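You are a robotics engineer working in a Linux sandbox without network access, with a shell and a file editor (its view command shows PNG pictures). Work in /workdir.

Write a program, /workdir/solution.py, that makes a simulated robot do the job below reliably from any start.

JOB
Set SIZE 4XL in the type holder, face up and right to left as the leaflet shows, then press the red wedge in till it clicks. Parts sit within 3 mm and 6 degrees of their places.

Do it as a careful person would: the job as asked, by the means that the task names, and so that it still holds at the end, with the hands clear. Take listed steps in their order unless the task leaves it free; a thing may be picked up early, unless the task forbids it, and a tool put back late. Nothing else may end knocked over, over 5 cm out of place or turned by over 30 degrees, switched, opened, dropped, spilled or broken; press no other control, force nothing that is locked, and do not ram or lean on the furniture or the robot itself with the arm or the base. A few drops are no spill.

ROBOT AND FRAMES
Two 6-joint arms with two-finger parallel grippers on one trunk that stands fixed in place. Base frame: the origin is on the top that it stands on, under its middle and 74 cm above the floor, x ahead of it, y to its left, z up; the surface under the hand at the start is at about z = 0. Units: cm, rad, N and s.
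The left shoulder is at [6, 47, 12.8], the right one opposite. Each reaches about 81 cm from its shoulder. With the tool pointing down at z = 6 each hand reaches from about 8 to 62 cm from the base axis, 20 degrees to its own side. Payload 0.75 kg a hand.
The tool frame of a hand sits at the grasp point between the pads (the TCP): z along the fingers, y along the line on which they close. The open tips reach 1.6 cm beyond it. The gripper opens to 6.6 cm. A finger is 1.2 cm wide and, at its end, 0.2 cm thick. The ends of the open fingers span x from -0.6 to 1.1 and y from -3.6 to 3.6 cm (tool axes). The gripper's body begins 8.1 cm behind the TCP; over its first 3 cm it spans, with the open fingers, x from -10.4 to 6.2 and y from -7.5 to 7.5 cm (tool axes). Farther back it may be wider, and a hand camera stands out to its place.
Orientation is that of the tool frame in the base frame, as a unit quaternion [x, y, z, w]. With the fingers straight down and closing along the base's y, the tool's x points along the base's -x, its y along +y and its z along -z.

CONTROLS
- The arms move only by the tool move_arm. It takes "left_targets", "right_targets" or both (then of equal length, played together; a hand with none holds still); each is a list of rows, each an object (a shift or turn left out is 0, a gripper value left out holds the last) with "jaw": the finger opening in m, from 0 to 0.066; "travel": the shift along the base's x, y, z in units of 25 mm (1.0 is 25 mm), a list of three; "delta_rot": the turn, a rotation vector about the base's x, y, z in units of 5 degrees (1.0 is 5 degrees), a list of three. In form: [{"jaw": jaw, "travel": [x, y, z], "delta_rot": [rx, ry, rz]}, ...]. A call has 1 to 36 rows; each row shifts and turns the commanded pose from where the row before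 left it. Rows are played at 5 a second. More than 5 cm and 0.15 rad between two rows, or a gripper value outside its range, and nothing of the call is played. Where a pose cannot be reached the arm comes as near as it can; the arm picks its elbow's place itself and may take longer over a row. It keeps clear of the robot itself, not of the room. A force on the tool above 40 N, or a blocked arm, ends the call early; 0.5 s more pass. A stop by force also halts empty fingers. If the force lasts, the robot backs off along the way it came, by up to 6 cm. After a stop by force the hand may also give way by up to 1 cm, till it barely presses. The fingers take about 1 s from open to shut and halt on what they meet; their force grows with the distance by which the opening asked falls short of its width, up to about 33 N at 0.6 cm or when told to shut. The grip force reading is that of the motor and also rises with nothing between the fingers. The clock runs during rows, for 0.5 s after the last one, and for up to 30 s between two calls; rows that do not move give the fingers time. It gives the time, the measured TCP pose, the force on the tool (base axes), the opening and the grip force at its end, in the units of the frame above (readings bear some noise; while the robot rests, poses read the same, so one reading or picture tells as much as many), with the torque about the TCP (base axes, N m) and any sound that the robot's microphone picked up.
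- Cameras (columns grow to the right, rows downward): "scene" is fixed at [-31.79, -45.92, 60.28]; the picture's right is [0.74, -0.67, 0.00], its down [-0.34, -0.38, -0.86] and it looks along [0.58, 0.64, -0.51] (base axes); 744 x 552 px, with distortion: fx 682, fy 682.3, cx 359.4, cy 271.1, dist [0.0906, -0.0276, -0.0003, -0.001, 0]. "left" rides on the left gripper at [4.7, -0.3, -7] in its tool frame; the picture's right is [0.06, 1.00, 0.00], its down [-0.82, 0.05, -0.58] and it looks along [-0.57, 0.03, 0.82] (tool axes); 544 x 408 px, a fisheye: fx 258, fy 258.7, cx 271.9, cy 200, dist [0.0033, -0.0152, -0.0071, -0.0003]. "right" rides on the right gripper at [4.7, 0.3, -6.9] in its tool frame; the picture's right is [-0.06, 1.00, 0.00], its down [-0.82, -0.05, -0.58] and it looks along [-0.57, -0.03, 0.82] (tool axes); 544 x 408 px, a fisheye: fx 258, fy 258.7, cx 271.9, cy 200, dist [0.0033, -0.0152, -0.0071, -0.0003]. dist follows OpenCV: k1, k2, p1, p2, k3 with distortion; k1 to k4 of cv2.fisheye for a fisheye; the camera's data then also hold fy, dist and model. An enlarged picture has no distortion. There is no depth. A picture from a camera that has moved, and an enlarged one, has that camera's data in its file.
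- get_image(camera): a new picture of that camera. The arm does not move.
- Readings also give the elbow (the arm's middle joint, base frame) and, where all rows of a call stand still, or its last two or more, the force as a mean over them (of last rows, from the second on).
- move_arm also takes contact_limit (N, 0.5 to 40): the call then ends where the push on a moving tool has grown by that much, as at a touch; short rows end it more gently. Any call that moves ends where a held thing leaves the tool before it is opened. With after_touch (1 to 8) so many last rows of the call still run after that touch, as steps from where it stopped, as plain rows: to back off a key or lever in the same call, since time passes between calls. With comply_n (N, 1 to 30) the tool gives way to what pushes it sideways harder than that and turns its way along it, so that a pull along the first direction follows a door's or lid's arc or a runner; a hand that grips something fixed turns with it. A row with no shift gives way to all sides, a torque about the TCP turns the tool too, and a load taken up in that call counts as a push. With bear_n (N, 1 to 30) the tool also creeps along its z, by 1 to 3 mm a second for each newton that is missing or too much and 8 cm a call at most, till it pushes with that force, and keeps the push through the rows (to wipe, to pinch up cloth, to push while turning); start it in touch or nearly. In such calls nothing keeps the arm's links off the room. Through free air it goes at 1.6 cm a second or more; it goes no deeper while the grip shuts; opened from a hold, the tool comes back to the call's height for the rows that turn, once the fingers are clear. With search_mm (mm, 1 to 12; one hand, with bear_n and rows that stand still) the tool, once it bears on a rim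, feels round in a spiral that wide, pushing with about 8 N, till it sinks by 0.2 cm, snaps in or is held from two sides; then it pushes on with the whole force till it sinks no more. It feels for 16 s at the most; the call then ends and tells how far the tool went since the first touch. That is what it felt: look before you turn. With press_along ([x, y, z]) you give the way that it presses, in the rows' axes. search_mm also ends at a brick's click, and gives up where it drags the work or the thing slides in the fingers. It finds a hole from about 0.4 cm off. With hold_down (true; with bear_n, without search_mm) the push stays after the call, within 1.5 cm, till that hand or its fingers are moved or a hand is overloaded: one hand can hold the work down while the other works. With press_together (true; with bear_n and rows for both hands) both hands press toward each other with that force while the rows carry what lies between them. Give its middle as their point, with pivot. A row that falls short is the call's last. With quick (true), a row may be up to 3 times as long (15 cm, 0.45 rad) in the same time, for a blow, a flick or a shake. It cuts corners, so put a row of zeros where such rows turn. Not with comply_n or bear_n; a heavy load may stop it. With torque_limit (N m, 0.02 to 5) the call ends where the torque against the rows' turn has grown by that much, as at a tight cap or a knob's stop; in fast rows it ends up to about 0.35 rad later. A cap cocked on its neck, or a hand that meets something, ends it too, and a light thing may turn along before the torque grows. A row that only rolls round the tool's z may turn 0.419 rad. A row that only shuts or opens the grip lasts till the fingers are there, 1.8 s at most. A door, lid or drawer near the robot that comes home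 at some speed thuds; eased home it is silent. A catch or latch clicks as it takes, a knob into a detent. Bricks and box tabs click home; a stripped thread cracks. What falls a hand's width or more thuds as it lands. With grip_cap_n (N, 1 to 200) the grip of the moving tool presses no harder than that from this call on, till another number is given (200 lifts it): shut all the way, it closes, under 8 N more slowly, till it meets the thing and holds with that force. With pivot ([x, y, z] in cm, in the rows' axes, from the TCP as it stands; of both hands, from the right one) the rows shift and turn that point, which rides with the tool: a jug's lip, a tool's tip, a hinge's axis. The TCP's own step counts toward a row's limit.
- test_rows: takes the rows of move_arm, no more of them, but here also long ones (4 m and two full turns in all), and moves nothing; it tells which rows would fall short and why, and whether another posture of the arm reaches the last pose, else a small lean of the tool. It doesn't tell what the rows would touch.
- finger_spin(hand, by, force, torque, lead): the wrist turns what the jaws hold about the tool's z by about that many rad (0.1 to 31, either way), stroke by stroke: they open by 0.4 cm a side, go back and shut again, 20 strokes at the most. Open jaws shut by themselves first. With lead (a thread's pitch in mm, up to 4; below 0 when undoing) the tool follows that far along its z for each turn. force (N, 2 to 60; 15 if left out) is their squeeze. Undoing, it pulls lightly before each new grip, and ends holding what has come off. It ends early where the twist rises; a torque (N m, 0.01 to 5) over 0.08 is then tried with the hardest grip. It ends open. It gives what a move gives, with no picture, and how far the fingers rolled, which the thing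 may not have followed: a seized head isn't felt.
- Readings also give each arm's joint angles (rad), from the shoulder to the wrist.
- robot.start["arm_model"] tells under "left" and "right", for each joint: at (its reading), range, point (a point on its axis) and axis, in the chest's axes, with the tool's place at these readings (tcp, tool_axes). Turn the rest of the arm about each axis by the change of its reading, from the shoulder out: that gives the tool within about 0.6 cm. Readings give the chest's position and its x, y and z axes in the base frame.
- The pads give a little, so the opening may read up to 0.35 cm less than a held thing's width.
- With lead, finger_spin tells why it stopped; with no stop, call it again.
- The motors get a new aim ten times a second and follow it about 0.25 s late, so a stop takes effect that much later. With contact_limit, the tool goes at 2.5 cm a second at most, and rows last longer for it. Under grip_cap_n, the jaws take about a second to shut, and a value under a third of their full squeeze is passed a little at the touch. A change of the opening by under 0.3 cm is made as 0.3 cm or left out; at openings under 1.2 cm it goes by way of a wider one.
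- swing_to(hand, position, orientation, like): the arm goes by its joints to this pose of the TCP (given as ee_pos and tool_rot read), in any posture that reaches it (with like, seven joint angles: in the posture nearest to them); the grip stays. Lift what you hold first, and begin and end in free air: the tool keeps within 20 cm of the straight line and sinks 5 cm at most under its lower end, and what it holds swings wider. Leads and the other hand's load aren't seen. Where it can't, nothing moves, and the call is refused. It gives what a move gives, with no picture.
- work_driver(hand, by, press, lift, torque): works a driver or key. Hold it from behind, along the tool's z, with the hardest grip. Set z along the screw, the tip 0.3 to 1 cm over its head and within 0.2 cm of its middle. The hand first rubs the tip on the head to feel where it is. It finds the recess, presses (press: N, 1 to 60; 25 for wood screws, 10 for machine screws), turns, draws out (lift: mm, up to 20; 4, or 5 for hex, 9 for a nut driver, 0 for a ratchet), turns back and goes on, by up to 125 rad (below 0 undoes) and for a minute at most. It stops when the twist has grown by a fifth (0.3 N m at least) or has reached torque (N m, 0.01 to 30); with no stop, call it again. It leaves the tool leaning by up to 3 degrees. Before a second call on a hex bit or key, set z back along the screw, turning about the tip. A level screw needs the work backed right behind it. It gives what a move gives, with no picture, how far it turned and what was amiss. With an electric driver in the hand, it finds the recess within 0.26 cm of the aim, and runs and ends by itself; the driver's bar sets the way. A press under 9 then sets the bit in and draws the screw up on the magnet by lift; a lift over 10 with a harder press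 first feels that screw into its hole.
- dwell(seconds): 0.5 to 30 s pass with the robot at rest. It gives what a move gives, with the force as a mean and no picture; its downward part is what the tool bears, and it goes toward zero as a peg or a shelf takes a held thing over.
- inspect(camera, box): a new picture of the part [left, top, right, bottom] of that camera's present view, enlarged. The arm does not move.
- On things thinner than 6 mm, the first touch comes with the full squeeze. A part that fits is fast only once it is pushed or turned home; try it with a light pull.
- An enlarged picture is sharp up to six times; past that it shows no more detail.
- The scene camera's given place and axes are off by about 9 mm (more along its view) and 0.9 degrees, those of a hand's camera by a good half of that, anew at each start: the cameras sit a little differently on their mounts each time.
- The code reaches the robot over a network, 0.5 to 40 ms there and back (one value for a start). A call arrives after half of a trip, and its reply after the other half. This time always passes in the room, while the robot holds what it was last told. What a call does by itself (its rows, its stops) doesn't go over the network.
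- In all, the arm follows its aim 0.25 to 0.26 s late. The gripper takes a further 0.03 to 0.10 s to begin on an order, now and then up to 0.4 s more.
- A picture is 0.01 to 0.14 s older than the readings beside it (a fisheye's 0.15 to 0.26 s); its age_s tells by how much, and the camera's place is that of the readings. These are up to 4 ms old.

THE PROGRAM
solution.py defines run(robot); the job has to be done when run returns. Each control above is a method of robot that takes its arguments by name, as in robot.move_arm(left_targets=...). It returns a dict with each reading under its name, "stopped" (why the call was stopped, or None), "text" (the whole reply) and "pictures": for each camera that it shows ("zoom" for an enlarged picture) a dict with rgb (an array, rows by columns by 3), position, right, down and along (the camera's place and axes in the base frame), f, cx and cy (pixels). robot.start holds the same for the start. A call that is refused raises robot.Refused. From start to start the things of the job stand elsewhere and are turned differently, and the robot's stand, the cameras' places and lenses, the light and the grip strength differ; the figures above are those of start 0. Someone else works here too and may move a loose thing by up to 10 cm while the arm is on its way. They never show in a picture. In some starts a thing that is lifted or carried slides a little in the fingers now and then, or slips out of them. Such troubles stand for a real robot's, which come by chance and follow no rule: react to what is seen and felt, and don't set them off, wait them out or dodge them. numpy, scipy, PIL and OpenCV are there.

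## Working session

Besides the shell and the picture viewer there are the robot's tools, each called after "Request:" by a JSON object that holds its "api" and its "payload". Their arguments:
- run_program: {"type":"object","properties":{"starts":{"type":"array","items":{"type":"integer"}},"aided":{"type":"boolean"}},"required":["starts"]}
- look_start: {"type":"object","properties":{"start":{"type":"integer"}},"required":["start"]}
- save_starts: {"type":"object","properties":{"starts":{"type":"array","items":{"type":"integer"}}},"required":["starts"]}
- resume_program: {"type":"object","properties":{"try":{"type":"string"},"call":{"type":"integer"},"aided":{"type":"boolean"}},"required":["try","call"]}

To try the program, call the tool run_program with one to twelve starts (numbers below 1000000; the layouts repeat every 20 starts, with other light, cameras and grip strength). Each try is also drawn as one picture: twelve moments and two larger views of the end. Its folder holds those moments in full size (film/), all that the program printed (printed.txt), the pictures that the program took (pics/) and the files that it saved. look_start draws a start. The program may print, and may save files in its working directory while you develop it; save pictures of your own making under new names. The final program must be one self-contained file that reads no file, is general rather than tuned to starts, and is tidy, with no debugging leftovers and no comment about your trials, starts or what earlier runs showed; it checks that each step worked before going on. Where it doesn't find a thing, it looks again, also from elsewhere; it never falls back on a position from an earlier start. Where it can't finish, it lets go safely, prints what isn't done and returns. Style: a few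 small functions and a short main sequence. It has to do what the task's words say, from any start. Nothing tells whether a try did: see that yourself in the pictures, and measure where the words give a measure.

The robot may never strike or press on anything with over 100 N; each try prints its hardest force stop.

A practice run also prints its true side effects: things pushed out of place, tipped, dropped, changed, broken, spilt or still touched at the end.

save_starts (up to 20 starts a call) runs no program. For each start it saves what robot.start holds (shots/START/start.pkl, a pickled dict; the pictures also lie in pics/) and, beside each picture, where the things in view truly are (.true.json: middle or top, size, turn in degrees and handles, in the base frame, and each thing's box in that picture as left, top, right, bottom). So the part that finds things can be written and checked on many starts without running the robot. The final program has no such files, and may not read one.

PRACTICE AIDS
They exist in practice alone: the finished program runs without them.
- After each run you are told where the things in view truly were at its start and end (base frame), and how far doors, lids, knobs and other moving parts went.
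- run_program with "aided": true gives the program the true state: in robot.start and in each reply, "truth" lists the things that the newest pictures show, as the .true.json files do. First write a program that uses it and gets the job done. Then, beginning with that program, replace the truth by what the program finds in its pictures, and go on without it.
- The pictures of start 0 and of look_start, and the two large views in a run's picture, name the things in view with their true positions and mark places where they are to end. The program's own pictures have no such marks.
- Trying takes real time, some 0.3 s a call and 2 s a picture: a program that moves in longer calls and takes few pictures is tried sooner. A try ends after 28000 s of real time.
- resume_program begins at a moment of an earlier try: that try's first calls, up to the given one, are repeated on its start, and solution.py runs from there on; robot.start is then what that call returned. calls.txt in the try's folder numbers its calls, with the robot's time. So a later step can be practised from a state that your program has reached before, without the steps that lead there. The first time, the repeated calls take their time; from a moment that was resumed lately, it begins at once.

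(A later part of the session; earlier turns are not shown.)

```bash
cd /workdir; cat src/30_view.py src/40_parts.py
```

```text
# ---------------------------------------------------------------- pictures

Match = collections.namedtuple("Match", "frame share merit")    # share: of the edges that agree with the picture


class View:
    """An enlarged picture with its camera, and a mask of what is hidden in it."""

    def __init__(self, picture, camera):
        self.rgb, self.f = picture["rgb"], picture["f"]
        self.centre = np.array([picture["cx"], picture["cy"]])
        self.camera, self.eye = camera, camera[:3, 3]
        self.logs = cv2.GaussianBlur(np.log(self.rgb.astype(np.float32) + 20), (0, 0), 0.8)
        self.shown = np.ones(self.rgb.shape[:2], np.float32)

    def pixels(self, points):
        local = (points - self.eye) @ self.camera[:3, :3]
        return local[..., :2] / np.maximum(local[..., 2:], 0.5) * self.f + self.centre

    def hide(self, corners):
        """Mask what a convex body covers."""
        hull = cv2.convexHull(self.pixels(corners).astype(np.int32))
        cv2.fillConvexPoly(self.shown, hull, 0)
        cv2.polylines(self.shown, [hull], True, 0, 7)

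    def shows(self, points):
        return sample(self.shown, self.pixels(points)[None])[0] > 0.99


def sample(image, pixels):
    return cv2.remap(image, pixels.astype(np.float32), None, cv2.INTER_LINEAR)


def along_lines(lines, gap):
    """Points on straight edges, each with its edge's direction, as an n x 2 x 3 array."""
    edges = []
    for start, end in np.array(lines, float):
        count = max(3, int(np.linalg.norm(end - start) / gap))
        edges += [(start + share * (end - start), unit(end - start)) for share in np.linspace(0, 1, count + 2)[1:-1]]
    return np.array(edges)


def cross_sections(view, frame, edges, span):
    """For each edge point: its pixel, its normal, the contrast along that normal and whether it shows."""
    points = carry(frame, edges[:, 0])
    pixels = view.pixels(points)
    tangents = unit(view.pixels(carry(frame, edges[:, 0] + 0.01 * edges[:, 1])) - pixels)
    normals = tangents[:, ::-1] * [1, -1]
    line = pixels[:, None] + normals[:, None] * np.arange(-span - 1, span + 2)[:, None]
    colours = sum(sample(view.logs, line + tangents[:, None] * aside) for aside in (-3, -1.5, 0, 1.5, 3)) / 5
    contrast = np.linalg.norm(colours[:, 2:] - colours[:, :-2], axis=2)
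    usable = sample(view.shown, line) > 0.99
    return pixels, normals, contrast * (usable[:, 2:] & usable[:, :-2]), usable[:, span + 1]


def nearest_edges(view, frame, edges, span):
    """The picture's edge next to each edge point: its pixel, its normal and a weight."""
    pixels, normals, contrast, shown = cross_sections(view, frame, edges, span + 1)
    before, here, after = contrast[:, :-2], contrast[:, 1:-1], contrast[:, 2:]
    peaks = here * (here >= before) * (here >= after) * (before * after > 0)
    steps = np.arange(-span, span + 1)
    best = np.argmax(np.minimum(peaks, 0.25) * np.exp(-(steps / span) ** 2), axis=1)
    low, peak, high = (values[np.arange(len(best)), best] for values in (before, peaks, after))
    distance = steps[best] + np.clip(0.5 * (low - high) / np.minimum(low - 2 * peak + high, -1e-6), -0.5, 0.5)
    return pixels + normals * distance[:, None], normals, np.clip((peak - 0.03) / 0.12, 0, 1) * shown, shown


def fit(view, frame, edges, doubt, spans=(8, 6, 4, 3, 2)):
    """Refine a pose so that its edges lie on the picture's.

    doubt is how far the pose may be off, along and about its own axes.
    """
    frame = pose(frame[:3, 3], Rotation.from_matrix(frame[:3, :3]).as_matrix())
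    change, stiffness = np.zeros(6), np.diag(4 / np.square(doubt))
    for span in spans:
        found, normals, weights, shown = nearest_edges(view, frame @ pose(change[:3], change[3:]), edges, span)

        def misses(trial):
            points = carry(frame @ pose(trial[:3], trial[3:]), edges[:, 0])
            return ((view.pixels(points) - found) * normals).sum(axis=1)

        for _ in range(3):
            miss = misses(change)
            slopes = np.array([(misses(change + 1e-4 * step) - miss) / 1e-4 for step in np.eye(6)])
            weighted = slopes * weights / (1 + (miss / (0.3 * span)) ** 2)
            change = change - np.linalg.solve(weighted @ slopes.T + stiffness, weighted @ miss + stiffness @ change)
    agree, count = weights @ (np.abs(misses(change)) < 1.2), max(shown.sum(), len(edges) / 4)
    return Match(frame @ pose(change[:3], change[3:]), agree / count, agree - count / 2)


def slide(view, frame, edges, reach):
    """Shift a pose across the view, by up to reach (one, or one each way), to where its edges meet most contrast."""
    pixel = np.median((carry(frame, edges[:, 0]) - view.eye) @ view.camera[:3, 2]) / view.f
    step = int(np.clip(np.max(reach) / pixel / 12, 2, 4))
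    right, down = np.clip(np.broadcast_to(reach, 2) / pixel / step, 0, 40).astype(int)
    span = int(step * np.hypot(right, down)) + 1
    _, normals, contrast, _ = cross_sections(view, frame, edges, span)
    contrast = cv2.dilate(np.minimum(contrast, 0.2), np.ones((1, 2 * step - 1)))
    shifts = step * np.mgrid[-right:right + 1, -down:down + 1].reshape(2, -1).T
    scores = contrast[np.arange(len(edges)), np.rint(shifts @ normals.T).astype(int) + span].mean(axis=1)
    return pose(view.camera[:3, :2] @ shifts[np.argmax(scores)] * pixel) @ frame, scores.max()


def best_of(*matches):
    return max(matches, key=lambda match: match.merit)


def register(view, guesses, outline, doubt, reach):
    """The best fit from several poses that are up to reach off. outline gives the edges seen from an eye."""
    def edges(frame):
        return outline(carry(inverse(frame), view.eye))

    slid = sorted((slide(view, guess, edges(guess), reach) for guess in guesses), key=lambda result: -result[1])
    return best_of(*(fit(view, frame, edges(frame), doubt) for frame, _ in slid[:6]))


def in_depth(view, frame, point, reach, step):
    """Copies of a pose, moved by up to reach along the line of sight to one of its points."""
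    sight, count = unit(carry(frame, point) - view.eye), int(reach / step)
    return [pose(sight * step * index) @ frame for index in range(-count, count + 1)]


# ---------------------------------------------------------------- the fingers

TIP = 1.6    # from the TCP to the fingertips


def finger_corners(side, width, length):
    """Corners of the last part of a finger in the tool frame: four at the tip, four farther back."""
    inner = width / 2 - 0.01
    tip = np.array([(0.5, inner, TIP), (-0.5, inner, TIP), (0.5, inner + 0.155, TIP), (-0.5, inner + 0.155, TIP)])
    flare = np.array([(0.194, 0.092, -1), (-0.335, 0.092, -1), (0.194, 0.459, -1), (-0.335, 0.459, -1)])
    return np.r_[tip, tip + length * flare] * [1, side, 1]


def calibrate(hand):
    """Find from the fingertips where the hand's camera really sits."""
    hand.jaw(4)
    fingers = [finger_corners(side, hand.width, 1.5) for side in (1, -1)]
    edges = along_lines([finger[pair] for finger in fingers for pair in ([0, 1], [0, 2], [1, 5], [2, 6])], 0.08)
    for _ in range(6):
        view = hand.picture(carry(hand.tool, (0, 0, TIP)), 4)
        table = np.median(view.logs, axis=(0, 1))
        view.logs = np.clip(view.logs, table - 0.8, table - 0.2)    # leaves only dark on light
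        view.shown[:] = 1
        guesses = [guess for aside in itertools.product(np.linspace(-1.6, 1.6, 5), repeat=2)
                   for guess in in_depth(view, pose(view.camera[:3, :2] @ aside) @ hand.tool, (0, 0, TIP), 2.5, 0.2)]
        match = register(view, guesses, lambda eye: edges, [1, 1, 1, .005, .005, .005], 0.45)
        if match.share > 0.8:
            hand.mount = inverse(match.frame) @ hand.tool
            return
        hand.shift((3, 0, 0))
    raise Trouble("the fingertips do not show")

# ---------------------------------------------------------------- the parts and the holder

ROW = ["S", "I", "Z", "E", "blank", "4", "X", "L", "wedge"]    # from the holder's right end
WIDTH = {"S": 1.22, "I": 0.8, "Z": 1.18, "E": 1.11, "blank": 0.94, "4": 1.31, "X": 1.37, "L": 1.1,
         "wedge": 1.8, "T": 1.43, "M": 1.6}
DEPTH, FACE, STROKE, BEVEL = 1.8, 2.3, 0.118, 0.022
SHOULDER = {name: 2.08 for name in WIDTH} | {"blank": 2.04, "wedge": 2.35}
GLYPHS = {    # middle lines of the strokes, as (y, x)
    "S": [[(.37, .42), (.27, .54), (.02, .61), (-.22, .55), (-.32, .42), (-.28, .23), (-.15, .07), (.22, -.06),
           (.37, -.3), (.29, -.5), (0, -.57), (-.29, -.52), (-.39, -.37)]],
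    "I": [[(0, -.575), (0, .575)]],
    "Z": [[(-.365, .58), (.365, .58), (-.365, -.58), (.365, -.58)]],
    "E": [[(.33, .58), (-.335, .58), (-.335, -.58), (.33, -.58)], [(-.335, .02), (.225, .02)]],
    "4": [[(.215, -.575), (.215, .575), (-.415, -.255), (.435, -.255)]],
    "X": [[(-.46, -.575), (.46, .575)], [(-.46, .575), (.46, -.575)]],
    "L": [[(-.315, .58), (-.315, -.58), (.345, -.58)]],
    "T": [[(-.485, .575), (.485, .575)], [(0, .575), (0, -.58)]],
    "M": [[(-.57, -.58), (-.57, .58), (0, -.24), (.57, .58), (.57, -.58)]],
}
EITHER_WAY = ("I", "Z", "X", "blank", "wedge")    # the same after half a turn
RESTS = [np.eye(4), turned(x=90), turned(x=-90), turned(y=90), turned(y=-90), turned(x=180)]
FLOOR, RIM, SLOT_END = 4.6, 5.4, 5.61
KNOB = 4.05    # height of the wedge


def seat(name):
    """A part's place in the holder's frame."""
    before = sum(WIDTH[part] + 0.02 for part in ROW[:ROW.index(name)]) + (0.23 if name == "wedge" else 0.02)
    return pose((0, before + WIDTH[name] / 2 - SLOT_END, FLOOR))


def box(low, high):
    return np.array(list(itertools.product(*zip(low, high))), float)


def corners(name):
    """Corners of a box round a part."""
    height = {"blank": SHOULDER["blank"], "wedge": KNOB}.get(name, FACE)
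    return box((-DEPTH / 2, -WIDTH[name] / 2, 0), (DEPTH / 2, WIDTH[name] / 2, height))


def half_height(name, frame):
    """Half the height of a part's body as it stands or lies."""
    return np.abs(frame[2, :3]) @ (DEPTH, WIDTH[name], SHOULDER[name]) / 2


def middle(name):
    return np.array([0, 0, SHOULDER[name] / 2])


def swivelled(name, frame, **turn):
    """A part's pose after a turn about its middle."""
    return frame @ pose(middle(name)) @ turned(**turn) @ pose(-middle(name))


def laid_flat(name, frame):
    """A part's pose, levelled about its middle."""
    return levelled(frame @ pose(middle(name))) @ pose(-middle(name))


def circle(radius, height):
    angles = np.linspace(0, 2 * np.pi, 25)
    return np.c_[radius * np.cos(angles), radius * np.sin(angles), np.full(25, height)]


@functools.cache
def glyph_picture(name):
    """A type's face at 200 pixels a cm, with x down the rows and y along the columns."""
    picture = np.zeros((400, 400), np.uint8)
    for stroke in GLYPHS[name]:
        cv2.polylines(picture, [np.rint(np.array(stroke) * 200 + 200).astype(np.int32)], False, 1, int(STROKE * 400))
    return picture


@functools.cache
def glyph_edges(name):
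    edges = []
    for contour in cv2.findContours(glyph_picture(name), cv2.RETR_LIST, cv2.CHAIN_APPROX_NONE)[0]:
        points = np.c_[(contour[:, 0, ::-1] - 200) / 200, np.full(len(contour), FACE)]
        edges.append(np.stack([points, unit(np.roll(points, -6, 0) - np.roll(points, 6, 0))], axis=1)[::16])
    return np.concatenate(edges)


def behind(eye, points, low, high):
    """Which points a box hides from an eye."""
    with np.errstate(divide="ignore"):
        near, far = np.sort([(low - eye) / (points - eye), (high - eye) / (points - eye)], axis=0)
    return (near.max(axis=1) < np.minimum(far.min(axis=1), 0.99)) & (far.min(axis=1) > 0)


def part_outline(name, eye):
    """The edges of a part that show from an eye in its frame."""
    sight = unit(eye - (0, 0, FACE))
    face_shows = name in GLYPHS and sight[2] > 0.2
    bevel = BEVEL * (name in GLYPHS and sight[2] < 0.5)    # a shining side looks narrower than it is
    half, top = WIDTH[name] / 2 - bevel, SHOULDER[name]
    right = [(0.79, 0), (half, 0.6), (half, top)] if name == "wedge" else [(half, 0), (half, top)]
    section = np.array([(0, y, z) for y, z in right] + [(0, -y, z) for y, z in right[::-1]])
    following = np.roll(section, -1, axis=0)
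    facing = (unit(np.cross(following - section, (1, 0, 0))) * unit(eye - section)).sum(axis=1)
    ends, lines = np.outer((1, -1), (DEPTH / 2 - bevel, 0, 0)), []
    for index, (start, end) in enumerate(zip(section, following)):
        candidates = [(start + ends, facing[index], facing[index - 1])]
        candidates += [([start + side, end + side], facing[index], unit(side) @ unit(eye - side)) for side in ends]
        for line, first, second in candidates:
            under_glyph = face_shows and line[0][2] == line[1][2] == top and min(first, second) < -0.12
            faint = line[0][2] == line[1][2] == 0.6 and min(first, second) > 0.05
            if max(first, second) > 0.05 and not under_glyph and not faint:
                lines.append(line)
    if name in GLYPHS and abs(sight[2]) <= 0.2:    # the raised letter, seen edge on
        across = np.array([0.6, 0, 0] if abs(sight[1]) > abs(sight[0]) else [0, half - 0.25, 0])
        outermost = (0, 0, FACE) - np.sign(sight[2]) * np.sign(sight) * (across == 0) * (0.6, half - 0.3, 0)
        lines.append([outermost - across, outermost + across])
    edges = along_lines(lines, 0.1)
    apparent = np.linalg.norm(np.cross(edges[:, 1], unit(eye - edges[:, 0])), axis=1)
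    edges = edges[np.diff(np.floor(np.cumsum(apparent)), prepend=0) > 0]    # evenly spaced in the picture
    if face_shows:
        edges = np.r_[edges, glyph_edges(name)]
    if name == "wedge":
        edges = edges[~behind(eye, edges[:, 0], (-.72, -.72, 2.85), (.72, .72, KNOB))]
        rings = circle(0.62, KNOB), circle(0.77, KNOB - 0.15)
        edges = np.r_[edges, along_lines([ring[k:k + 2] for ring in rings for k in range(24)], 1)[::2]]
    return edges


def holder_outline(eye, row=()):
    """The edges of the holder that show from an eye in its frame, past the parts in it."""
    def lengthwise(x, start, end, z):
        return [((side * x, start, z), (side * x, end, z)) for side in (1, -1)]

    def across(y, start, end, z):
        return [((side * start, y, z), (side * end, y, z)) for side in (1, -1)]

    edges = np.r_[
        along_lines(lengthwise(1.728, -6.5, 6.5, RIM) + lengthwise(1.022, -6.5, 5.6, RIM)
                    + lengthwise(0.942, 5.75, 6.55, RIM + .02) + lengthwise(3.44, -7, 7, .82)
                    + lengthwise(1.19, 7.7, 9.7, .54) + lengthwise(1.19, -9.7, -7.7, .54), 0.25),
        along_lines(across(-6.6, 0, 1.6, RIM) + across(6.6, 0, 1.6, RIM) + across(-5.69, 0, .9, RIM)
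                    + across(5.696, 0, .9, RIM + .02) + across(7.52, 1.5, 3.1, .82) + across(-7.52, 1.5, 3.1, .82)
                    + across(9.77, 0, 1.1, .54) + across(-9.77, 0, 1.1, .54), 0.1)]
    edges = edges[~behind(eye, edges[:, 0], (-1.65, -6.55, 3.6), (1.65, 6.55, RIM - .05))]
    for name, place in zip(ROW, row):
        body = carry(place, corners(name) * (1.08, 1.08, 0.93))
        edges = edges[~behind(eye, edges[:, 0], body.min(axis=0), body.max(axis=0))]
    return edges
```

```bash
cd /workdir; cat src/45_spot.py src/50_plan.py
```

```text
# ---------------------------------------------------------------- spotting things in a picture

Blob = collections.namedtuple("Blob", "frame length breadth filled")    # x runs along its length
LOOSE, ASKEW = (1, 1, 1, .06, .06, .1), (1, 1, 1, .15, .15, .15)    # how far a thing may be off a rough pose
LEANS = [lean for angle in (25, -25, 50, -50) for lean in ((angle, 0), (0, angle))]    # of a part propped on something


class TopView:
    """A picture redrawn on a level plane, as greenness, warmth and brightness relative to the table."""
    SCALE = 20    # pixels a cm

    def __init__(self, view, height):
        self.view = view
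        sight = view.camera[:3, :3] @ unit(np.r_[np.array(view.shown.shape[::-1]) / 2 - view.centre, view.f])
        distance = (height - view.eye[2]) / min(sight[2], -0.2)
        half = int(min(distance * 400 / view.f, 18) * self.SCALE)
        self.middle = view.eye + sight * distance
        self.origin = self.middle - np.array([half, half, 0]) / self.SCALE
        pixels = view.pixels(self.place(np.dstack(np.mgrid[:2 * half, :2 * half][::-1])))
        red, green, blue = cv2.split(cv2.GaussianBlur(view.logs, (0, 0), 0.3 * view.f / distance / self.SCALE))
        tints = np.dstack([green - (red + blue) / 2, red - blue, (red + green + blue) / 3])
        table = tints[(tints[..., 0] > 0.1) & (tints[..., 1] < 0.45)]
        tints -= np.median(table, axis=0) if len(table) > 5000 else (0.15, 0.1, 4.6)
        self.green, self.warm, self.bright = cv2.split(sample(tints, pixels))
        self.shown = sample(view.shown, pixels) > 0.99

    def place(self, pixels):
        return self.origin + np.insert(np.array(pixels, float), 2, 0, axis=-1) / self.SCALE

    def mask(self, colour):
        if colour == "stroke":
            disc = cv2.getStructuringElement(cv2.MORPH_ELLIPSE, (13, 13))
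            return (cv2.morphologyEx(self.bright, cv2.MORPH_TOPHAT, disc) > 0.4) & (self.green > -0.25)
        return {"table": (np.abs(self.green) < 0.075) & (np.abs(self.warm) < 0.3),
                "grey": (self.green < -0.08) & (self.green > -0.24) & (self.warm < 0.22) & (self.bright > -0.35),
                "red": (self.green < -0.3) & (self.warm > 0.3),
                "brass": (self.green > -0.03) & (self.warm > 0.55) | (self.green > -0.07) & (self.bright > 0.38)}[colour]

    def share(self, colour, points):
        """The share of some points that show in a colour."""
        sights = points - self.view.eye
        places = self.view.eye + sights * (self.origin[2] - self.view.eye[2]) / sights[:, 2:]
        return sample(self.mask(colour).astype(np.float32), (places - self.origin)[None, :, :2] * self.SCALE).mean()

    def blobs(self, colour):
        speck = cv2.getStructuringElement(cv2.MORPH_ELLIPSE, (9, 9)) if colour == "brass" else np.ones((3, 3))
        mask = cv2.morphologyEx((self.mask(colour) & self.shown).astype(np.uint8), cv2.MORPH_OPEN, speck)
        if colour in ("stroke", "red"):
            mask = cv2.morphologyEx(mask, cv2.MORPH_CLOSE, np.ones((3, 3) if colour == "stroke" else (25, 25)))
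        for contour in cv2.findContours(mask, cv2.RETR_LIST, cv2.CHAIN_APPROX_NONE)[0]:
            centre, size, angle = cv2.minAreaRect(contour)
            if min(size) > 1 and cv2.contourArea(contour, True) < 0:
                yield Blob(pose(self.place(centre)) @ turned(z=angle + 90 * (size[1] > size[0])),
                           (max(size) + 1) / self.SCALE, (min(size) + 1) / self.SCALE,
                           cv2.contourArea(contour) / np.prod(size))


def colour_of(name):
    return {"blank": "grey", "wedge": "red"}.get(name, "brass")


def match_glyphs(view, faces):
    """For each letter, the best score and the part's pose among rough poses of a face's middle."""
    grid = np.dstack([*(np.mgrid[:40, :40] - 19.5) / 16, np.zeros((40, 40))])
    sharpness = view.f / np.linalg.norm(faces[0][:3, 3] - view.eye) / 16
    yellow = cv2.GaussianBlur(view.rgb @ np.float32([0.5, 0.5, -0.3]), (0, 0), 0.4 * sharpness)
    patches = sample(yellow, view.pixels(np.concatenate([carry(face, grid) for face in faces])))
    for name in GLYPHS:
        margin = int(16 - 8 * WIDTH[name])
        template = cv2.resize(glyph_picture(name).astype(np.float32), (32, 32), interpolation=cv2.INTER_AREA)
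        template = cv2.GaussianBlur(template, (3, 3), 0.6)[2:-2, margin:-margin]
        scores = cv2.matchTemplate(patches[:, margin:-margin], template, cv2.TM_CCOEFF_NORMED)
        scores[np.arange(len(scores)) % 40 > 12] = 0
        _, score, _, (column, row) = cv2.minMaxLoc(scores)
        yield score, name, faces[row // 40] @ pose(((row % 40 - 6) / 16, (column - 4) / 16, -FACE))


def spot_letters(top):
    """Name and rough pose of each standing letter."""
    for blob in top.blobs("stroke"):
        if 1.0 < blob.length < 2.2:
            step = 0.07 * np.linalg.norm(blob.frame[:3, 3] - top.view.eye)
            faces = [face @ turned(z=yaw) for face in in_depth(top.view, blob.frame, (0, 0, 0), 2.5 * step, step)
                     for yaw in range(0, 360, 8)]
            score, name, frame = max(match_glyphs(top.view, faces), key=lambda result: result[0])
            if score > 0.8:
                yield name, frame


def spot_blocks(top, colour, letters):
    """Patches of a colour that have a part's size and are neither a standing letter nor the wedge's knob."""
    others = [carry(frame, middle(name)) for name, frame in letters]
    others += [blob.frame[:3, 3] for blob in top.blobs("red") if colour == "grey"]
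    for blob in top.blobs(colour):
        cm = top.view.f / np.linalg.norm(blob.frame[:3, 3] - top.view.eye)
        taken = any(np.linalg.norm(top.view.pixels(other) - top.view.pixels(blob.frame[:3, 3])) < 1.3 * cm
                    for other in others)
        shaped = blob.filled > 0.7 or colour == "red"
        if 1.3 < blob.length < 4.2 and 0.55 < blob.breadth < 3.2 and shaped and not taken:
            yield blob


def oddness(colour, blob):
    """How unlike a part's upper side a patch is."""
    sides = {"grey": [(1.85, 1), (2, 1.8)], "red": [(2.3, 2)], "brass": [(2.1, 1.8), (2.1, 1.2)]}[colour]
    return min(np.hypot(blob.length - length, blob.breadth - breadth) for length, breadth in sides) \
        + (0 if colour == "red" else 3 * (1 - blob.filled))


def fit_part(view, name, guesses, reach, doubt=LOOSE):
    return register(view, guesses, functools.partial(part_outline, name), doubt, reach)


def refit_part(view, name, frame, reach):
    """The match of a part that is up to reach off a pose. The search goes on while the match is poor."""
    best = fit_part(view, name, in_depth(view, frame, middle(name), reach, 0.35), reach)
    if best.share < 0.85:
        aside = [pose(view.camera[:3, :2] @ shift * reach) for shift in itertools.product((-0.6, 0, 0.6), repeat=2)]
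        guesses = [swivelled(name, guess, z=yaw) for shift in aside for yaw in (-3, 3)
                   for guess in in_depth(view, shift @ frame, middle(name), 0.85 * reach, 0.4)]
        best = best_of(best, fit_part(view, name, guesses, 0.36 * reach))
    if best.share < 0.85:
        guesses = [swivelled(name, guess, x=x, y=y) for x, y in itertools.product((-4, 0, 4), repeat=2)
                   for guess in in_depth(view, best.frame, middle(name), 0.6, 0.3)]
        best = best_of(best, fit_part(view, name, guesses, 0.3))
    return best


def widths(view, plane):
    """How wide a red or brass part is at each 0.01 cm of its height, drawn on the y-z plane of a pose."""
    z, y = np.mgrid[-100:330, -125:125] / 100
    warmth = sample(view.logs[..., 0] - view.logs[..., 2], view.pixels(carry(plane, np.dstack([0 * y, y, z]))))
    return (warmth > 0.55 * np.median(warmth[180:260, 95:155]) + 0.45 * np.percentile(warmth, 20)).sum(axis=1) / 100


def orient(view, name, part):
    """A part's pose, the right way round among those in which its body fills the same space."""
    x, y, z = unit(carry(inverse(part), view.eye))
    facing = swivelled(name, part, z=90 * round(np.degrees(np.arctan2(y, x)) / 90))
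    if name == "wedge" and tilt(part) < 30:    # it tapers toward the foot on two of its sides
        profile = widths(view, facing @ pose((DEPTH / 2, 0, 0)))
        foot = min(np.argmax(profile > 1), 300)
        return facing if profile[foot + 80] - profile[foot + 15] > 0.13 else facing @ turned(z=90)
    if name in GLYPHS and 30 < tilt(part) < 150 and z < 0.5:    # the raised letter is narrower than the foot
        profile = widths(view, facing)
        ends = np.flatnonzero(profile > 0.15)
        upended = len(ends) > 100 and profile[ends[5:17]].mean() < profile[ends[-17:-5]].mean()
        return swivelled(name, part, x=180) if upended else part
    turn = {"blank": {"y": 90}, "wedge": {"z": 90}}.get(name, {"z": 0 if name in EITHER_WAY else 180})
    return best_of(*(fit_part(view, name, [guess], 0.1) for guess in (part, swivelled(name, part, **turn)))).frame


def fit_block(view, name, blob, leans):
    """The best match of a part, standing or toppled, to a patch of its colour that leans by one of some angles."""
    matches = []
    for (x, y), rest in itertools.product(leans, RESTS):
        lying = pose((0, 0, -half_height(name, rest))) @ rest @ pose(-middle(name))
        guesses = [top @ turned(x=x, y=y) @ turned(z=yaw) @ lying
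                   for top in in_depth(view, blob.frame, (0, 0, 0), 2.4, 0.8)
                   for yaw in range(0, 360, 10 if name == "wedge" else 90)]
        matches.append(fit_part(view, name, guesses, 0.9 if name == "wedge" else 0.4, ASKEW))
        if name not in GLYPHS and matches[0].share > {"blank": 0.85, "wedge": 0.65}[name]:
            break
    best = max(matches, key=lambda match: match.share + match.merit / 300 + 0.05 * (match is matches[0]))
    return refit_part(view, name, best.frame, 0.75)


def fit_leaning(view, name, part):
    """The best match of a letter that has been read as if it stood straight."""
    faces = in_depth(view, part @ pose((0, 0, FACE)), (0, 0, 0), 4, 0.4)
    matches = (fit_part(view, name, [face @ turned(x=x, y=y) @ pose((0, 0, -FACE)) for face in faces], 0.3, ASKEW)
               for x, y in LEANS)
    return refit_part(view, name, best_of(*matches).frame, 0.75)


def convincing(top, name, match):
    """Whether a match is good enough. A plain block is easily mistaken, the more so if it does not stand."""
    if name == "wedge" or tilt(match.frame) < 30:
        return match.share > (0.65 if name == "wedge" else 0.79)
    half = np.array([DEPTH, WIDTH[name], SHOULDER[name]]) / 2
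    up = match.frame[2, :3] * (1, 1, match.frame[2, 2] < 0)
    upper_side = np.where(np.abs(up) == np.abs(up).max(), half * np.sign(up), box(-half / 2, half / 2)) + middle(name)
    return match.share > 0.85 and top.share(colour_of(name), carry(match.frame, upper_side)) > 0.4


def recognise(top, name, letters):
    """The pose of a part in a close picture in which these letters stand, or None."""
    blobs = sorted(spot_blocks(top, colour_of(name), [letter for letter in letters if letter[0] != name]),
                   key=lambda blob: np.linalg.norm(blob.frame[:3, 3] - top.middle))
    read = [frame for letter, frame in letters if letter == name]
    for matches in ((refit_part(top.view, name, frame, 0.75) for frame in read),
                    (fit_leaning(top.view, name, frame) for frame in read),
                    (fit_block(top.view, name, blob, [(0, 0)]) for blob in blobs),
                    (fit_block(top.view, name, blob, LEANS) for blob in blobs[:1])):
        matches = [match for match in matches if convincing(top, name, match)]
        if matches:
            return max(matches, key=lambda match: match.share).frame
    return None


def spot_holder(top):
    """Matches of the holder, found by the red patch at its left end."""
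    for blob in top.blobs("red"):
        if 1.4 < blob.length < 3 and 0.5 < blob.breadth < 1.5:
            guesses = [patch @ turned(z=yaw + side) @ pose((0, -6.14, -RIM)) for side in (0, 180) for yaw in (-4, 0, 4)
                       for patch in in_depth(top.view, pose(-3 * unit(blob.frame[:3, 3] - top.view.eye)) @ blob.frame,
                                             (0, 0, 0), 2.4, 0.8)]
            yield register(top.view, guesses, holder_outline, LOOSE, 0.5)


def refit_holder(view, frame, row):
    """The match of the holder when it is a few cm and degrees off a pose."""
    outline = functools.partial(holder_outline, row=row)
    guesses = [guess @ turned(z=yaw) for x in (-2, 0, 2) for y in np.arange(-2.4, 2.5, 1.2) for yaw in (-4, 0, 4)
               for guess in in_depth(view, frame @ pose((x, y, 0)), (0, 0, RIM), 1.6, 0.8)]
    best = register(view, guesses, outline, LOOSE, 1.5)
    for x, pitch in 2 * [(0, 0), (0.7, 0), (-0.7, 0), (0, 3), (0, -3)]:    # it has many edges that look alike
        heading = pose(turn=(0, 0, offset(frame, best.frame)[5])) @ frame @ turned(x=pitch)
        rim = pose(carry(best.frame, (x, 0, RIM)), heading[:3, :3])
        guesses = [rim @ pose((0, y, z - RIM)) for y in np.arange(-0.9, 1, 0.3) for z in (-0.5, 0, 0.5)]
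        best = max(best, register(view, guesses, outline, LOOSE, 0.2), key=lambda match: match.share)
        if best.share > 0.92:
            break
    return best


def spot_set_part(view, holder, name):
    """A part's pose in the holder's frame if it stands in the slot, at its seat or a little short of it."""
    def outline(eye):
        edges = part_outline(name, eye)
        return edges[edges[:, 0, 2] > SHOULDER[name] + (0.01 if name in GLYPHS else -0.01)]

    guesses = [holder @ pose((x, y, 0)) @ seat(name) for x in (-0.1, 0, 0.1) for y in np.arange(-0.3, 0.7, 0.1)]
    match = register(view, guesses, outline, (.2, .3, .15, .02, .02, .05), 0)
    place = inverse(holder) @ match.frame
    miss = offset(seat(name), place) - (0, 0.2, 0, 0, 0, 0)
    print(f' {name[0]}{match.share * 100:.0f}', offset(seat(name), place)[:3] if match.share < .85 or np.abs(miss).max() > .3 else f'{miss[1] + .2:.2f}', end='')  # DEBUG
    return place if match.share > 0.65 and (np.abs(miss) < (.25, .6, .35, .1, .1, .15)).all() else None

# ---------------------------------------------------------------- the bench: looking and getting about

BODY = np.array([(x, side * y, z) for side in (1, -1) for x, y, z in (
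    (3, 7.5, -8.1), (-3, 7.5, -8.1), (6.2, 3, -8.1), (-6, 3, -8.5), (-10.4, 3, -9.5), (-10.4, 0, -9.5), (5.7, 0, -7))])
FINGERS = np.concatenate([finger_corners(side, 2.7, length)[4:] for side in (1, -1) for length in (4, 6)])
SHOULDERS = np.array([(6, 47, 6), (6, -47, 6)])
CRUISE = 14.5    # a height of the TCP at which a held part passes over everything
CELLS = [(26, 5), (25, -15), (42, -17), (42, -34), (25, -34), (9, -30), (9, -15), (12, 0),
         (42, 0), (42, 17), (25, 20), (42, 34), (25, 34), (9, 30), (9, 16)]
LOOKALIKES = {    # pieces of the holder that have a part's colour
    "wedge": [box((-1.7, 5.75, RIM), (1.7, 6.65, RIM))],
    "blank": [box((-x, -y, 0), (x, y, z)) for x, y, z in ((1.73, 6.6, RIM), (3.44, 7.52, 0.82), (1.19, 9.77, 0.54))]}
< truncated lines 253-293 >
...the things on it and the robot."""
        points = carry(tool, BODY if at_holder else np.r_[BODY, FINGERS])
        z, wrist = points[:, 2], carry(tool, [(0, 0, -8), (0, 0, -19)])
        margins = [z - np.where(self.gaps[self.cells(points)] > 1.5, 1.2, 3.8),
                   off_mast(points) - np.where(z < 12, 6, 4.5), off_mast(wrist) - 8.7,
                   np.linalg.norm(wrist[0] - SHOULDERS, axis=1) - 19]
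        if self.holder is not None:
            local = carry(inverse(self.holder), points)
            margins += [(np.abs(local) - (2, 6.9, 7.3)).max(axis=1),
                        np.maximum(14 + 0.6 * z - local[:, 0], z - 28)]    # the leaflet
        return np.concatenate(margins).min()

    def other(self, hand):
        return self.hands[hand is self.hands[0]]

    def holding(self):
        return next((hand for hand in self.hands if hand.held is not None), None)

    def park(self, hand):
        spot = pose((22, 33 * hand.sign, 24)) @ DOWN
        if np.linalg.norm(offset(hand.tool, spot)[:3]) > 4:
            hand.move(cruising(hand.tool))
            hand.move(pose((max(0, 16 - hand.tool[0, 3]), 3 * hand.sign, 0)) @ hand.tool)
            hand.move(spot)

    def travel(self, hand, tool):
        """Go up, across and down to a pose, in front of the mast and with the other hand out of the way."""
        self.park(self.other(hand))
        start, end = cruising(hand.tool), cruising(tool)
        if np.linalg.norm(offset(start, end) / [5, 5, 50, .4, .4, .4]) > 1:
            ahead = [pose((max(0, 16 - frame[0, 3]), 0, 0)) @ frame for frame in (start, end)]
            for stop in [start, *ahead, end]:
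                far = np.linalg.norm(offset(hand.tool, stop) / [1, 1, 1, .1, .1, .1]) > 2
                if far and hand.arm.posture(hand.as_read(stop), 0) is not None:
                    hand.move(stop)
        hand.move(tool)

    def viewpoints(self, hand, point, distance):
        """The tool poses from which a hand's camera looks down on a point, each with a measure of awkwardness."""
        for lean, yaw in itertools.product((0, 15, -15, 28), range(-180, 180, 30)):
            sight = pose(point) @ turned(z=yaw) @ turned(y=-lean) @ DOWN @ turned(y=-12)
            tool = sight @ pose((0, 0, -distance)) @ turned(y=12) @ pose(-hand.lens[:3, 3])
            if self.room(tool) > 1 and reaches(hand, tool):
                yield abs(lean) / 5 + abs(hand.arm.posture(hand.as_read(tool))[5] - hand.joints[5]), tool

    def look(self, point, distance, radius, hands=None):
        """Take a picture of a point from above, best with the first or the nearer hand. Returns hand and view."""
        hands = hands or sorted(self.hands, key=lambda hand: -hand.sign * point[1])
        options = [(effort + 5 * rank, hand, tool) for rank, hand in enumerate(hands)
                   for effort, tool in self.viewpoints(hand, point, distance)]
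        if not options:
            return None, None
        _, hand, tool = min(options, key=lambda option: option[0])
        self.travel(hand, tool)
        return hand, hand.picture(point, radius)

    def survey(self, cell, hands=None):
        """Look over a stretch of the table and note what it shows. Returns the new leads."""
        hand, view = self.look((cell[0], cell[1], 2), 30, 13.5, hands)
        if view is None:
            return []
        top = TopView(view, 2.3)
        if self.holder is None:
            match = max(spot_holder(top), key=lambda match: match.share, default=None)
            self.holder = hand.level(match.frame) if match and match.share > 0.7 else None
        self.chart(view)
        letters = list(spot_letters(top))
        leads = [Lead(name, carry(frame, (0, 0, FACE)), 0) for name, frame in letters]
        leads += [Lead(colour, blob.frame[:3, 3], 0.1 + oddness(colour, blob))
                  for colour in ("grey", "red", "brass") for blob in spot_blocks(top, colour, letters)]
        self.leads += leads
        return leads

    def chart(self, view):
        """Note where a picture shows bare table."""
        ground = TopView(view, 0)
        grid = np.dstack(np.mgrid[:80, :120]) + self.CORNER
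        pixels = (grid - ground.origin[:2]) * ground.SCALE
        shown, bare = (sample(cv2.blur(mask.astype(np.float32), (20, 20)), pixels)
                       for mask in (ground.shown, ground.mask("table")))
        self.bare[shown > 0.99] = bare[shown > 0.99] > 0.7
        self.gaps = cv2.distanceTransform(self.bare, cv2.DIST_L2, 5)

    def printed(self, lead):
        """Whether a lead lies on the label or the leaflet, or is off the bench."""
        on_label = lead.kind in GLYPHS and lead.point[2] < 1.5 and self.over_label(lead.point)
        return on_label or carry(inverse(self.holder), lead.point)[0] > 19 or abs(lead.point[1]) > 44

    def failures(self, point):
        """How often the present part has been tried for round a point."""
        return sum(np.linalg.norm((point - place)[:2]) < 3.5 for _, place in self.tried)

    def distrust(self, lead):
        lookalike = self.over_holder(lead.point, 3) if lead.kind in ("grey", "red") else self.over_label(lead.point)
        return lead.oddness + self.failures(lead.point) + lookalike

    def find(self, name):
        """Follow up the leads to a part, then search the table anew. Returns the hand that sees it and its pose."""
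        own = [lead for lead in self.leads[::-1] if lead.kind == name and not self.printed(lead)]
        last = own[0].point[:2] if own else np.array(CELLS[0])
        cells = sorted(CELLS, key=lambda cell: np.linalg.norm(cell - last))
        rounds = itertools.chain([own or self.leads[::-1]], map(self.survey, [last] + cells + cells[::-1]))
        for count, leads in enumerate(rounds):
            tried = []
            for lead in sorted(leads, key=self.distrust):
                fresh = all(np.linalg.norm((lead.point - point)[:2]) > 3 for point in tried)
                likely = lead.kind in (name, colour_of(name)) and lead.oddness < (1.2 if count <= len(cells) else 3)
                if likely and fresh and not self.printed(lead) and len(tried) < 4:
                    tried.append(lead.point)
                    hand, part = self.examine(name, lead.point)
                    if part is not None:
                        return hand, part
        raise Trouble("it is nowhere to be seen")

    def look_for(self, name, point, hands):
        """Look closely for a part round a point. Returns the hand that looked and the part's pose or None."""
        point = np.array([point[0], point[1], 6.7 if self.over_holder(point) else 2.3])
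        hand, view = self.look(point, 18, 6, hands)
        if view is None:
            return None, None
        if name in LOOKALIKES and self.over_holder(point, 7):
            holder = refit_holder(hand.picture(carry(self.holder, (0, 0, RIM)), 8.5), self.holder, self.row)
            for piece in LOOKALIKES[name] if holder.share > 0.6 else ():
                view.hide(carry(holder.frame, piece))
        top = TopView(view, point[2])
        letters = list(spot_letters(top))
        part = recognise(top, name, letters)
        self.neighbours = [(other, refit_part(view, other, frame, 0.75).frame) for other, frame in letters
                           if part is not None and other != name and np.linalg.norm((frame - part)[:2, 3]) < 5]
        return hand, part

    def examine(self, name, point, hands=None):
        """Like look_for, but makes sure of what shows only at the picture's edge, and of the way round it is."""
        hand, part = self.look_for(name, point, hands)
        if part is not None and np.linalg.norm((carry(part, middle(name)) - point)[:2]) > 4:
            hand, part = self.look_for(name, carry(part, middle(name)), hands)
        if part is not None:
            part = laid_flat(name, orient(close_up(hand, name, part, 0.3), name, part))
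            self.note(name, part)
        return hand, part

    def over_holder(self, point, margin=0):
        return (np.abs(carry(inverse(self.holder), point)[:2]) - margin < (2, 6.9)).all()

    def over_label(self, point):
        return (np.abs(carry(inverse(self.holder), point)[:2] - (10.5, 0)) < (4, 8)).all()

    def note(self, name, part):
        self.leads = [lead for lead in self.leads if lead.kind != name] + [Lead(name, carry(part, middle(name)), -1)]


# ---------------------------------------------------------------- choosing grips

Grip = collections.namedtuple("Grip", "hand held steps effort")    # held: the part's pose in the tool frame
BITE = 0.7    # how far the fingertips reach down a part's sides
SLACK = 0.9    # by how much the open fingers are wider than the part


def holds(name, part):
    """The ways to hold a part as it stands or lies, each with the tool's lean and a measure of awkwardness."""
    for across, angle, flip in itertools.product(range(3), range(-180, 180, 10), (1, -1)):
        turn = (np.eye(4), turned(z=90), turned(y=90))[across] @ turned(x=angle) @ turned(z=90 * flip) @ DOWN
        lean = tilt(part @ turn @ DOWN)
        camera_low = (part @ turn)[2, 0] < -0.1
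        if abs((part @ turn)[2, 1]) > 0.5 or lean > (36 if tilt(part) < 30 or camera_low else 57):
            continue
        if tilt(part) < 30:    # the fingers must not overhang the side that will meet the row
            flare = np.tan(np.radians(angle) + np.arctan(0.194 if flip > 0 else 0.335))
            overhang = 0.5 / np.cos(np.radians(angle)) + BITE * flare - WIDTH[name] / 2
            free = across or name == ROW[0]
            tip = (0, 0 if free else np.clip(overhang, 0, WIDTH[name] / 2), SHOULDER[name] - BITE)
        else:
            half, centre = half_height(name, part), corners(name).mean(axis=0) if across == 2 else middle(name)
            tip = centre + part[2, :3] * max(half - BITE, 0.25 + 0.5 * np.sin(np.radians(lean)) - half)
        effort = lean / 30 + 0.2 * ((part @ turn)[2, 0] > 0.1) + 0.3 * across
        yield inverse(pose(tip) @ turn @ pose((0, 0, -TIP))), effort


def thickness(name, held):
    """A part's size between the pads."""
    return np.ptp(corners(name), axis=0)[np.argmax(np.abs(held[1, :3]))]


def crowding(bench, tool, width):
    """How deep the open fingers reach into one of the part's neighbours, with a margin."""
    points = np.concatenate([finger_corners(side, width, length)[4:] * (x, 1, 1)
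                             for side in (1, -1) for length in (0, 0.6, 1.2, 1.8, 2.6) for x in (0, 1)])
    return max([0] + [(corners(name)[-1] + 0.25 - np.abs(carry(inverse(frame) @ tool, points))).min(axis=1).max()
                      for name, frame in bench.neighbours])


def rests(name, held):
    """The ways in which a held part can be put on the table, most upright first, as poses over the origin."""
    for rest in RESTS:
        part = pose((0, 0, half_height(name, rest))) @ rest @ pose(-middle(name))
        if carry(part @ inverse(held), BODY)[:, 2].min() > 1.2:
            yield part


def steps_left(bench, hand, name, held, spare=1):
    """0 if a part can be set from this hold, else how many times at least it has to be put down."""
    tool = inverse(held)
    lean = np.degrees(np.arctan2(tool[1, 2], -tool[2, 2]))    # toward the row's start
    seated = bench.holder @ seat(name) @ tool
    slack = 8 * (1 - spare)
    least, most = {ROW[0]: (-31, 31), "wedge": (-11, 11)}.get(name, (-31, 21))
    if abs(tool[0, 1]) > 0.95 and least - slack < lean < most + slack:
        if bench.room(seated, at_holder=True) > -slack / 10 and reaches(hand, seated, spare):
            return 0
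    return 1 + min((round(tilt(part) / 90) for part in rests(name, held)), default=3)


def grips(bench, name, part, hands, spare=1):
    """The ways to hold a part, best first, whether or not they can be reached where it is."""
    options = []
    for hand, (held, effort) in itertools.product(hands, holds(name, part)):
        steps = steps_left(bench, hand, name, held, spare)
        inward = held[0, 1] * seat(name)[1, 3] < 0    # the camera would not be over the slot's nearer end
        options.append(Grip(hand, held, steps, effort + inward * (0.5 if name == "wedge" else 0.15)))
    return sorted(options, key=lambda grip: (grip.steps, grip.effort))


def choose_grip(bench, name, part, hands):
    """The best grip that can be reached, and the part's pose that it refers to."""
    def cost(option):
        grip, twin = option
        room = bench.room(raised(twin, -lowest * (lowest < 0.9)) @ inverse(grip.held), in_slot)
        failures = sum(old.hand is grip.hand and np.allclose(old.held, grip.held, atol=0.3) for old, _ in bench.tried)
        crowded = crowding(bench, twin @ inverse(grip.held), thickness(name, grip.held) + SLACK)
        return 5 * grip.steps + grip.effort + failures + 12 * max(0, -room) + 25 * crowded

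    lowest = carry(part, corners(name))[:, 2].min()
    in_slot = bench.over_holder(part[:3, 3])
    twins = [part]
    if name == "blank" and tilt(part) > 60:    # either end of it may go up
        twins.append(swivelled(name, part, x=180))
    elif name in EITHER_WAY:
        twins = [twin for twin in (part, swivelled(name, part, z=180)) if not in_slot or twin[1, 1] > -0.5]
    for grip, twin in sorted(((grip, twin) for twin in twins for grip in grips(bench, name, twin, hands)), key=cost):
        if reaches(grip.hand, twin @ inverse(grip.held)):
            return grip, twin
    raise Trouble("it is out of reach")


def choose_rest(bench, hand, name, steps):
    """A pose on bare table for the held part, from which it can be taken in a better grip."""
    spots = [np.array([x, y, 0]) for x in range(12, 46, 2) for y in range(-38, 40, 2)]
    spots = [spot for spot in spots if bench.gaps[bench.cells(spot)] > 4 and not bench.failures(spot)
             and np.linalg.norm(spot - SHOULDERS, axis=1).min() > 26]
    spots.sort(key=lambda spot: np.linalg.norm(spot[:2] - hand.tool[:2, 3]) - 4 * min(bench.gaps[bench.cells(spot)], 8))
    fallback = None
    for spare in (1.8, 1.1):
        for rest in rests(name, hand.held):
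            better = [grip for grip in grips(bench, name, rest, bench.hands, spare) if grip.steps < steps][:12]
            for spot, yaw in itertools.product(spots, range(0, 360, 20)):
                part = pose(spot) @ turned(z=yaw) @ rest
                ways = [(grip.hand, part @ inverse(grip.held)) for grip in better]
                tool = part @ inverse(hand.held)
                if fallback is None and bench.room(tool) > 0 and reaches(hand, tool):
                    fallback = part
                if any(reaches(other, way, spare) and bench.room(way) > 0 for other, way in ways) \
                        and bench.room(tool) > 0 and reaches(hand, tool):
                    return part
    if fallback is None:
        raise Trouble("there is no room to put it down")
    return fallback
```

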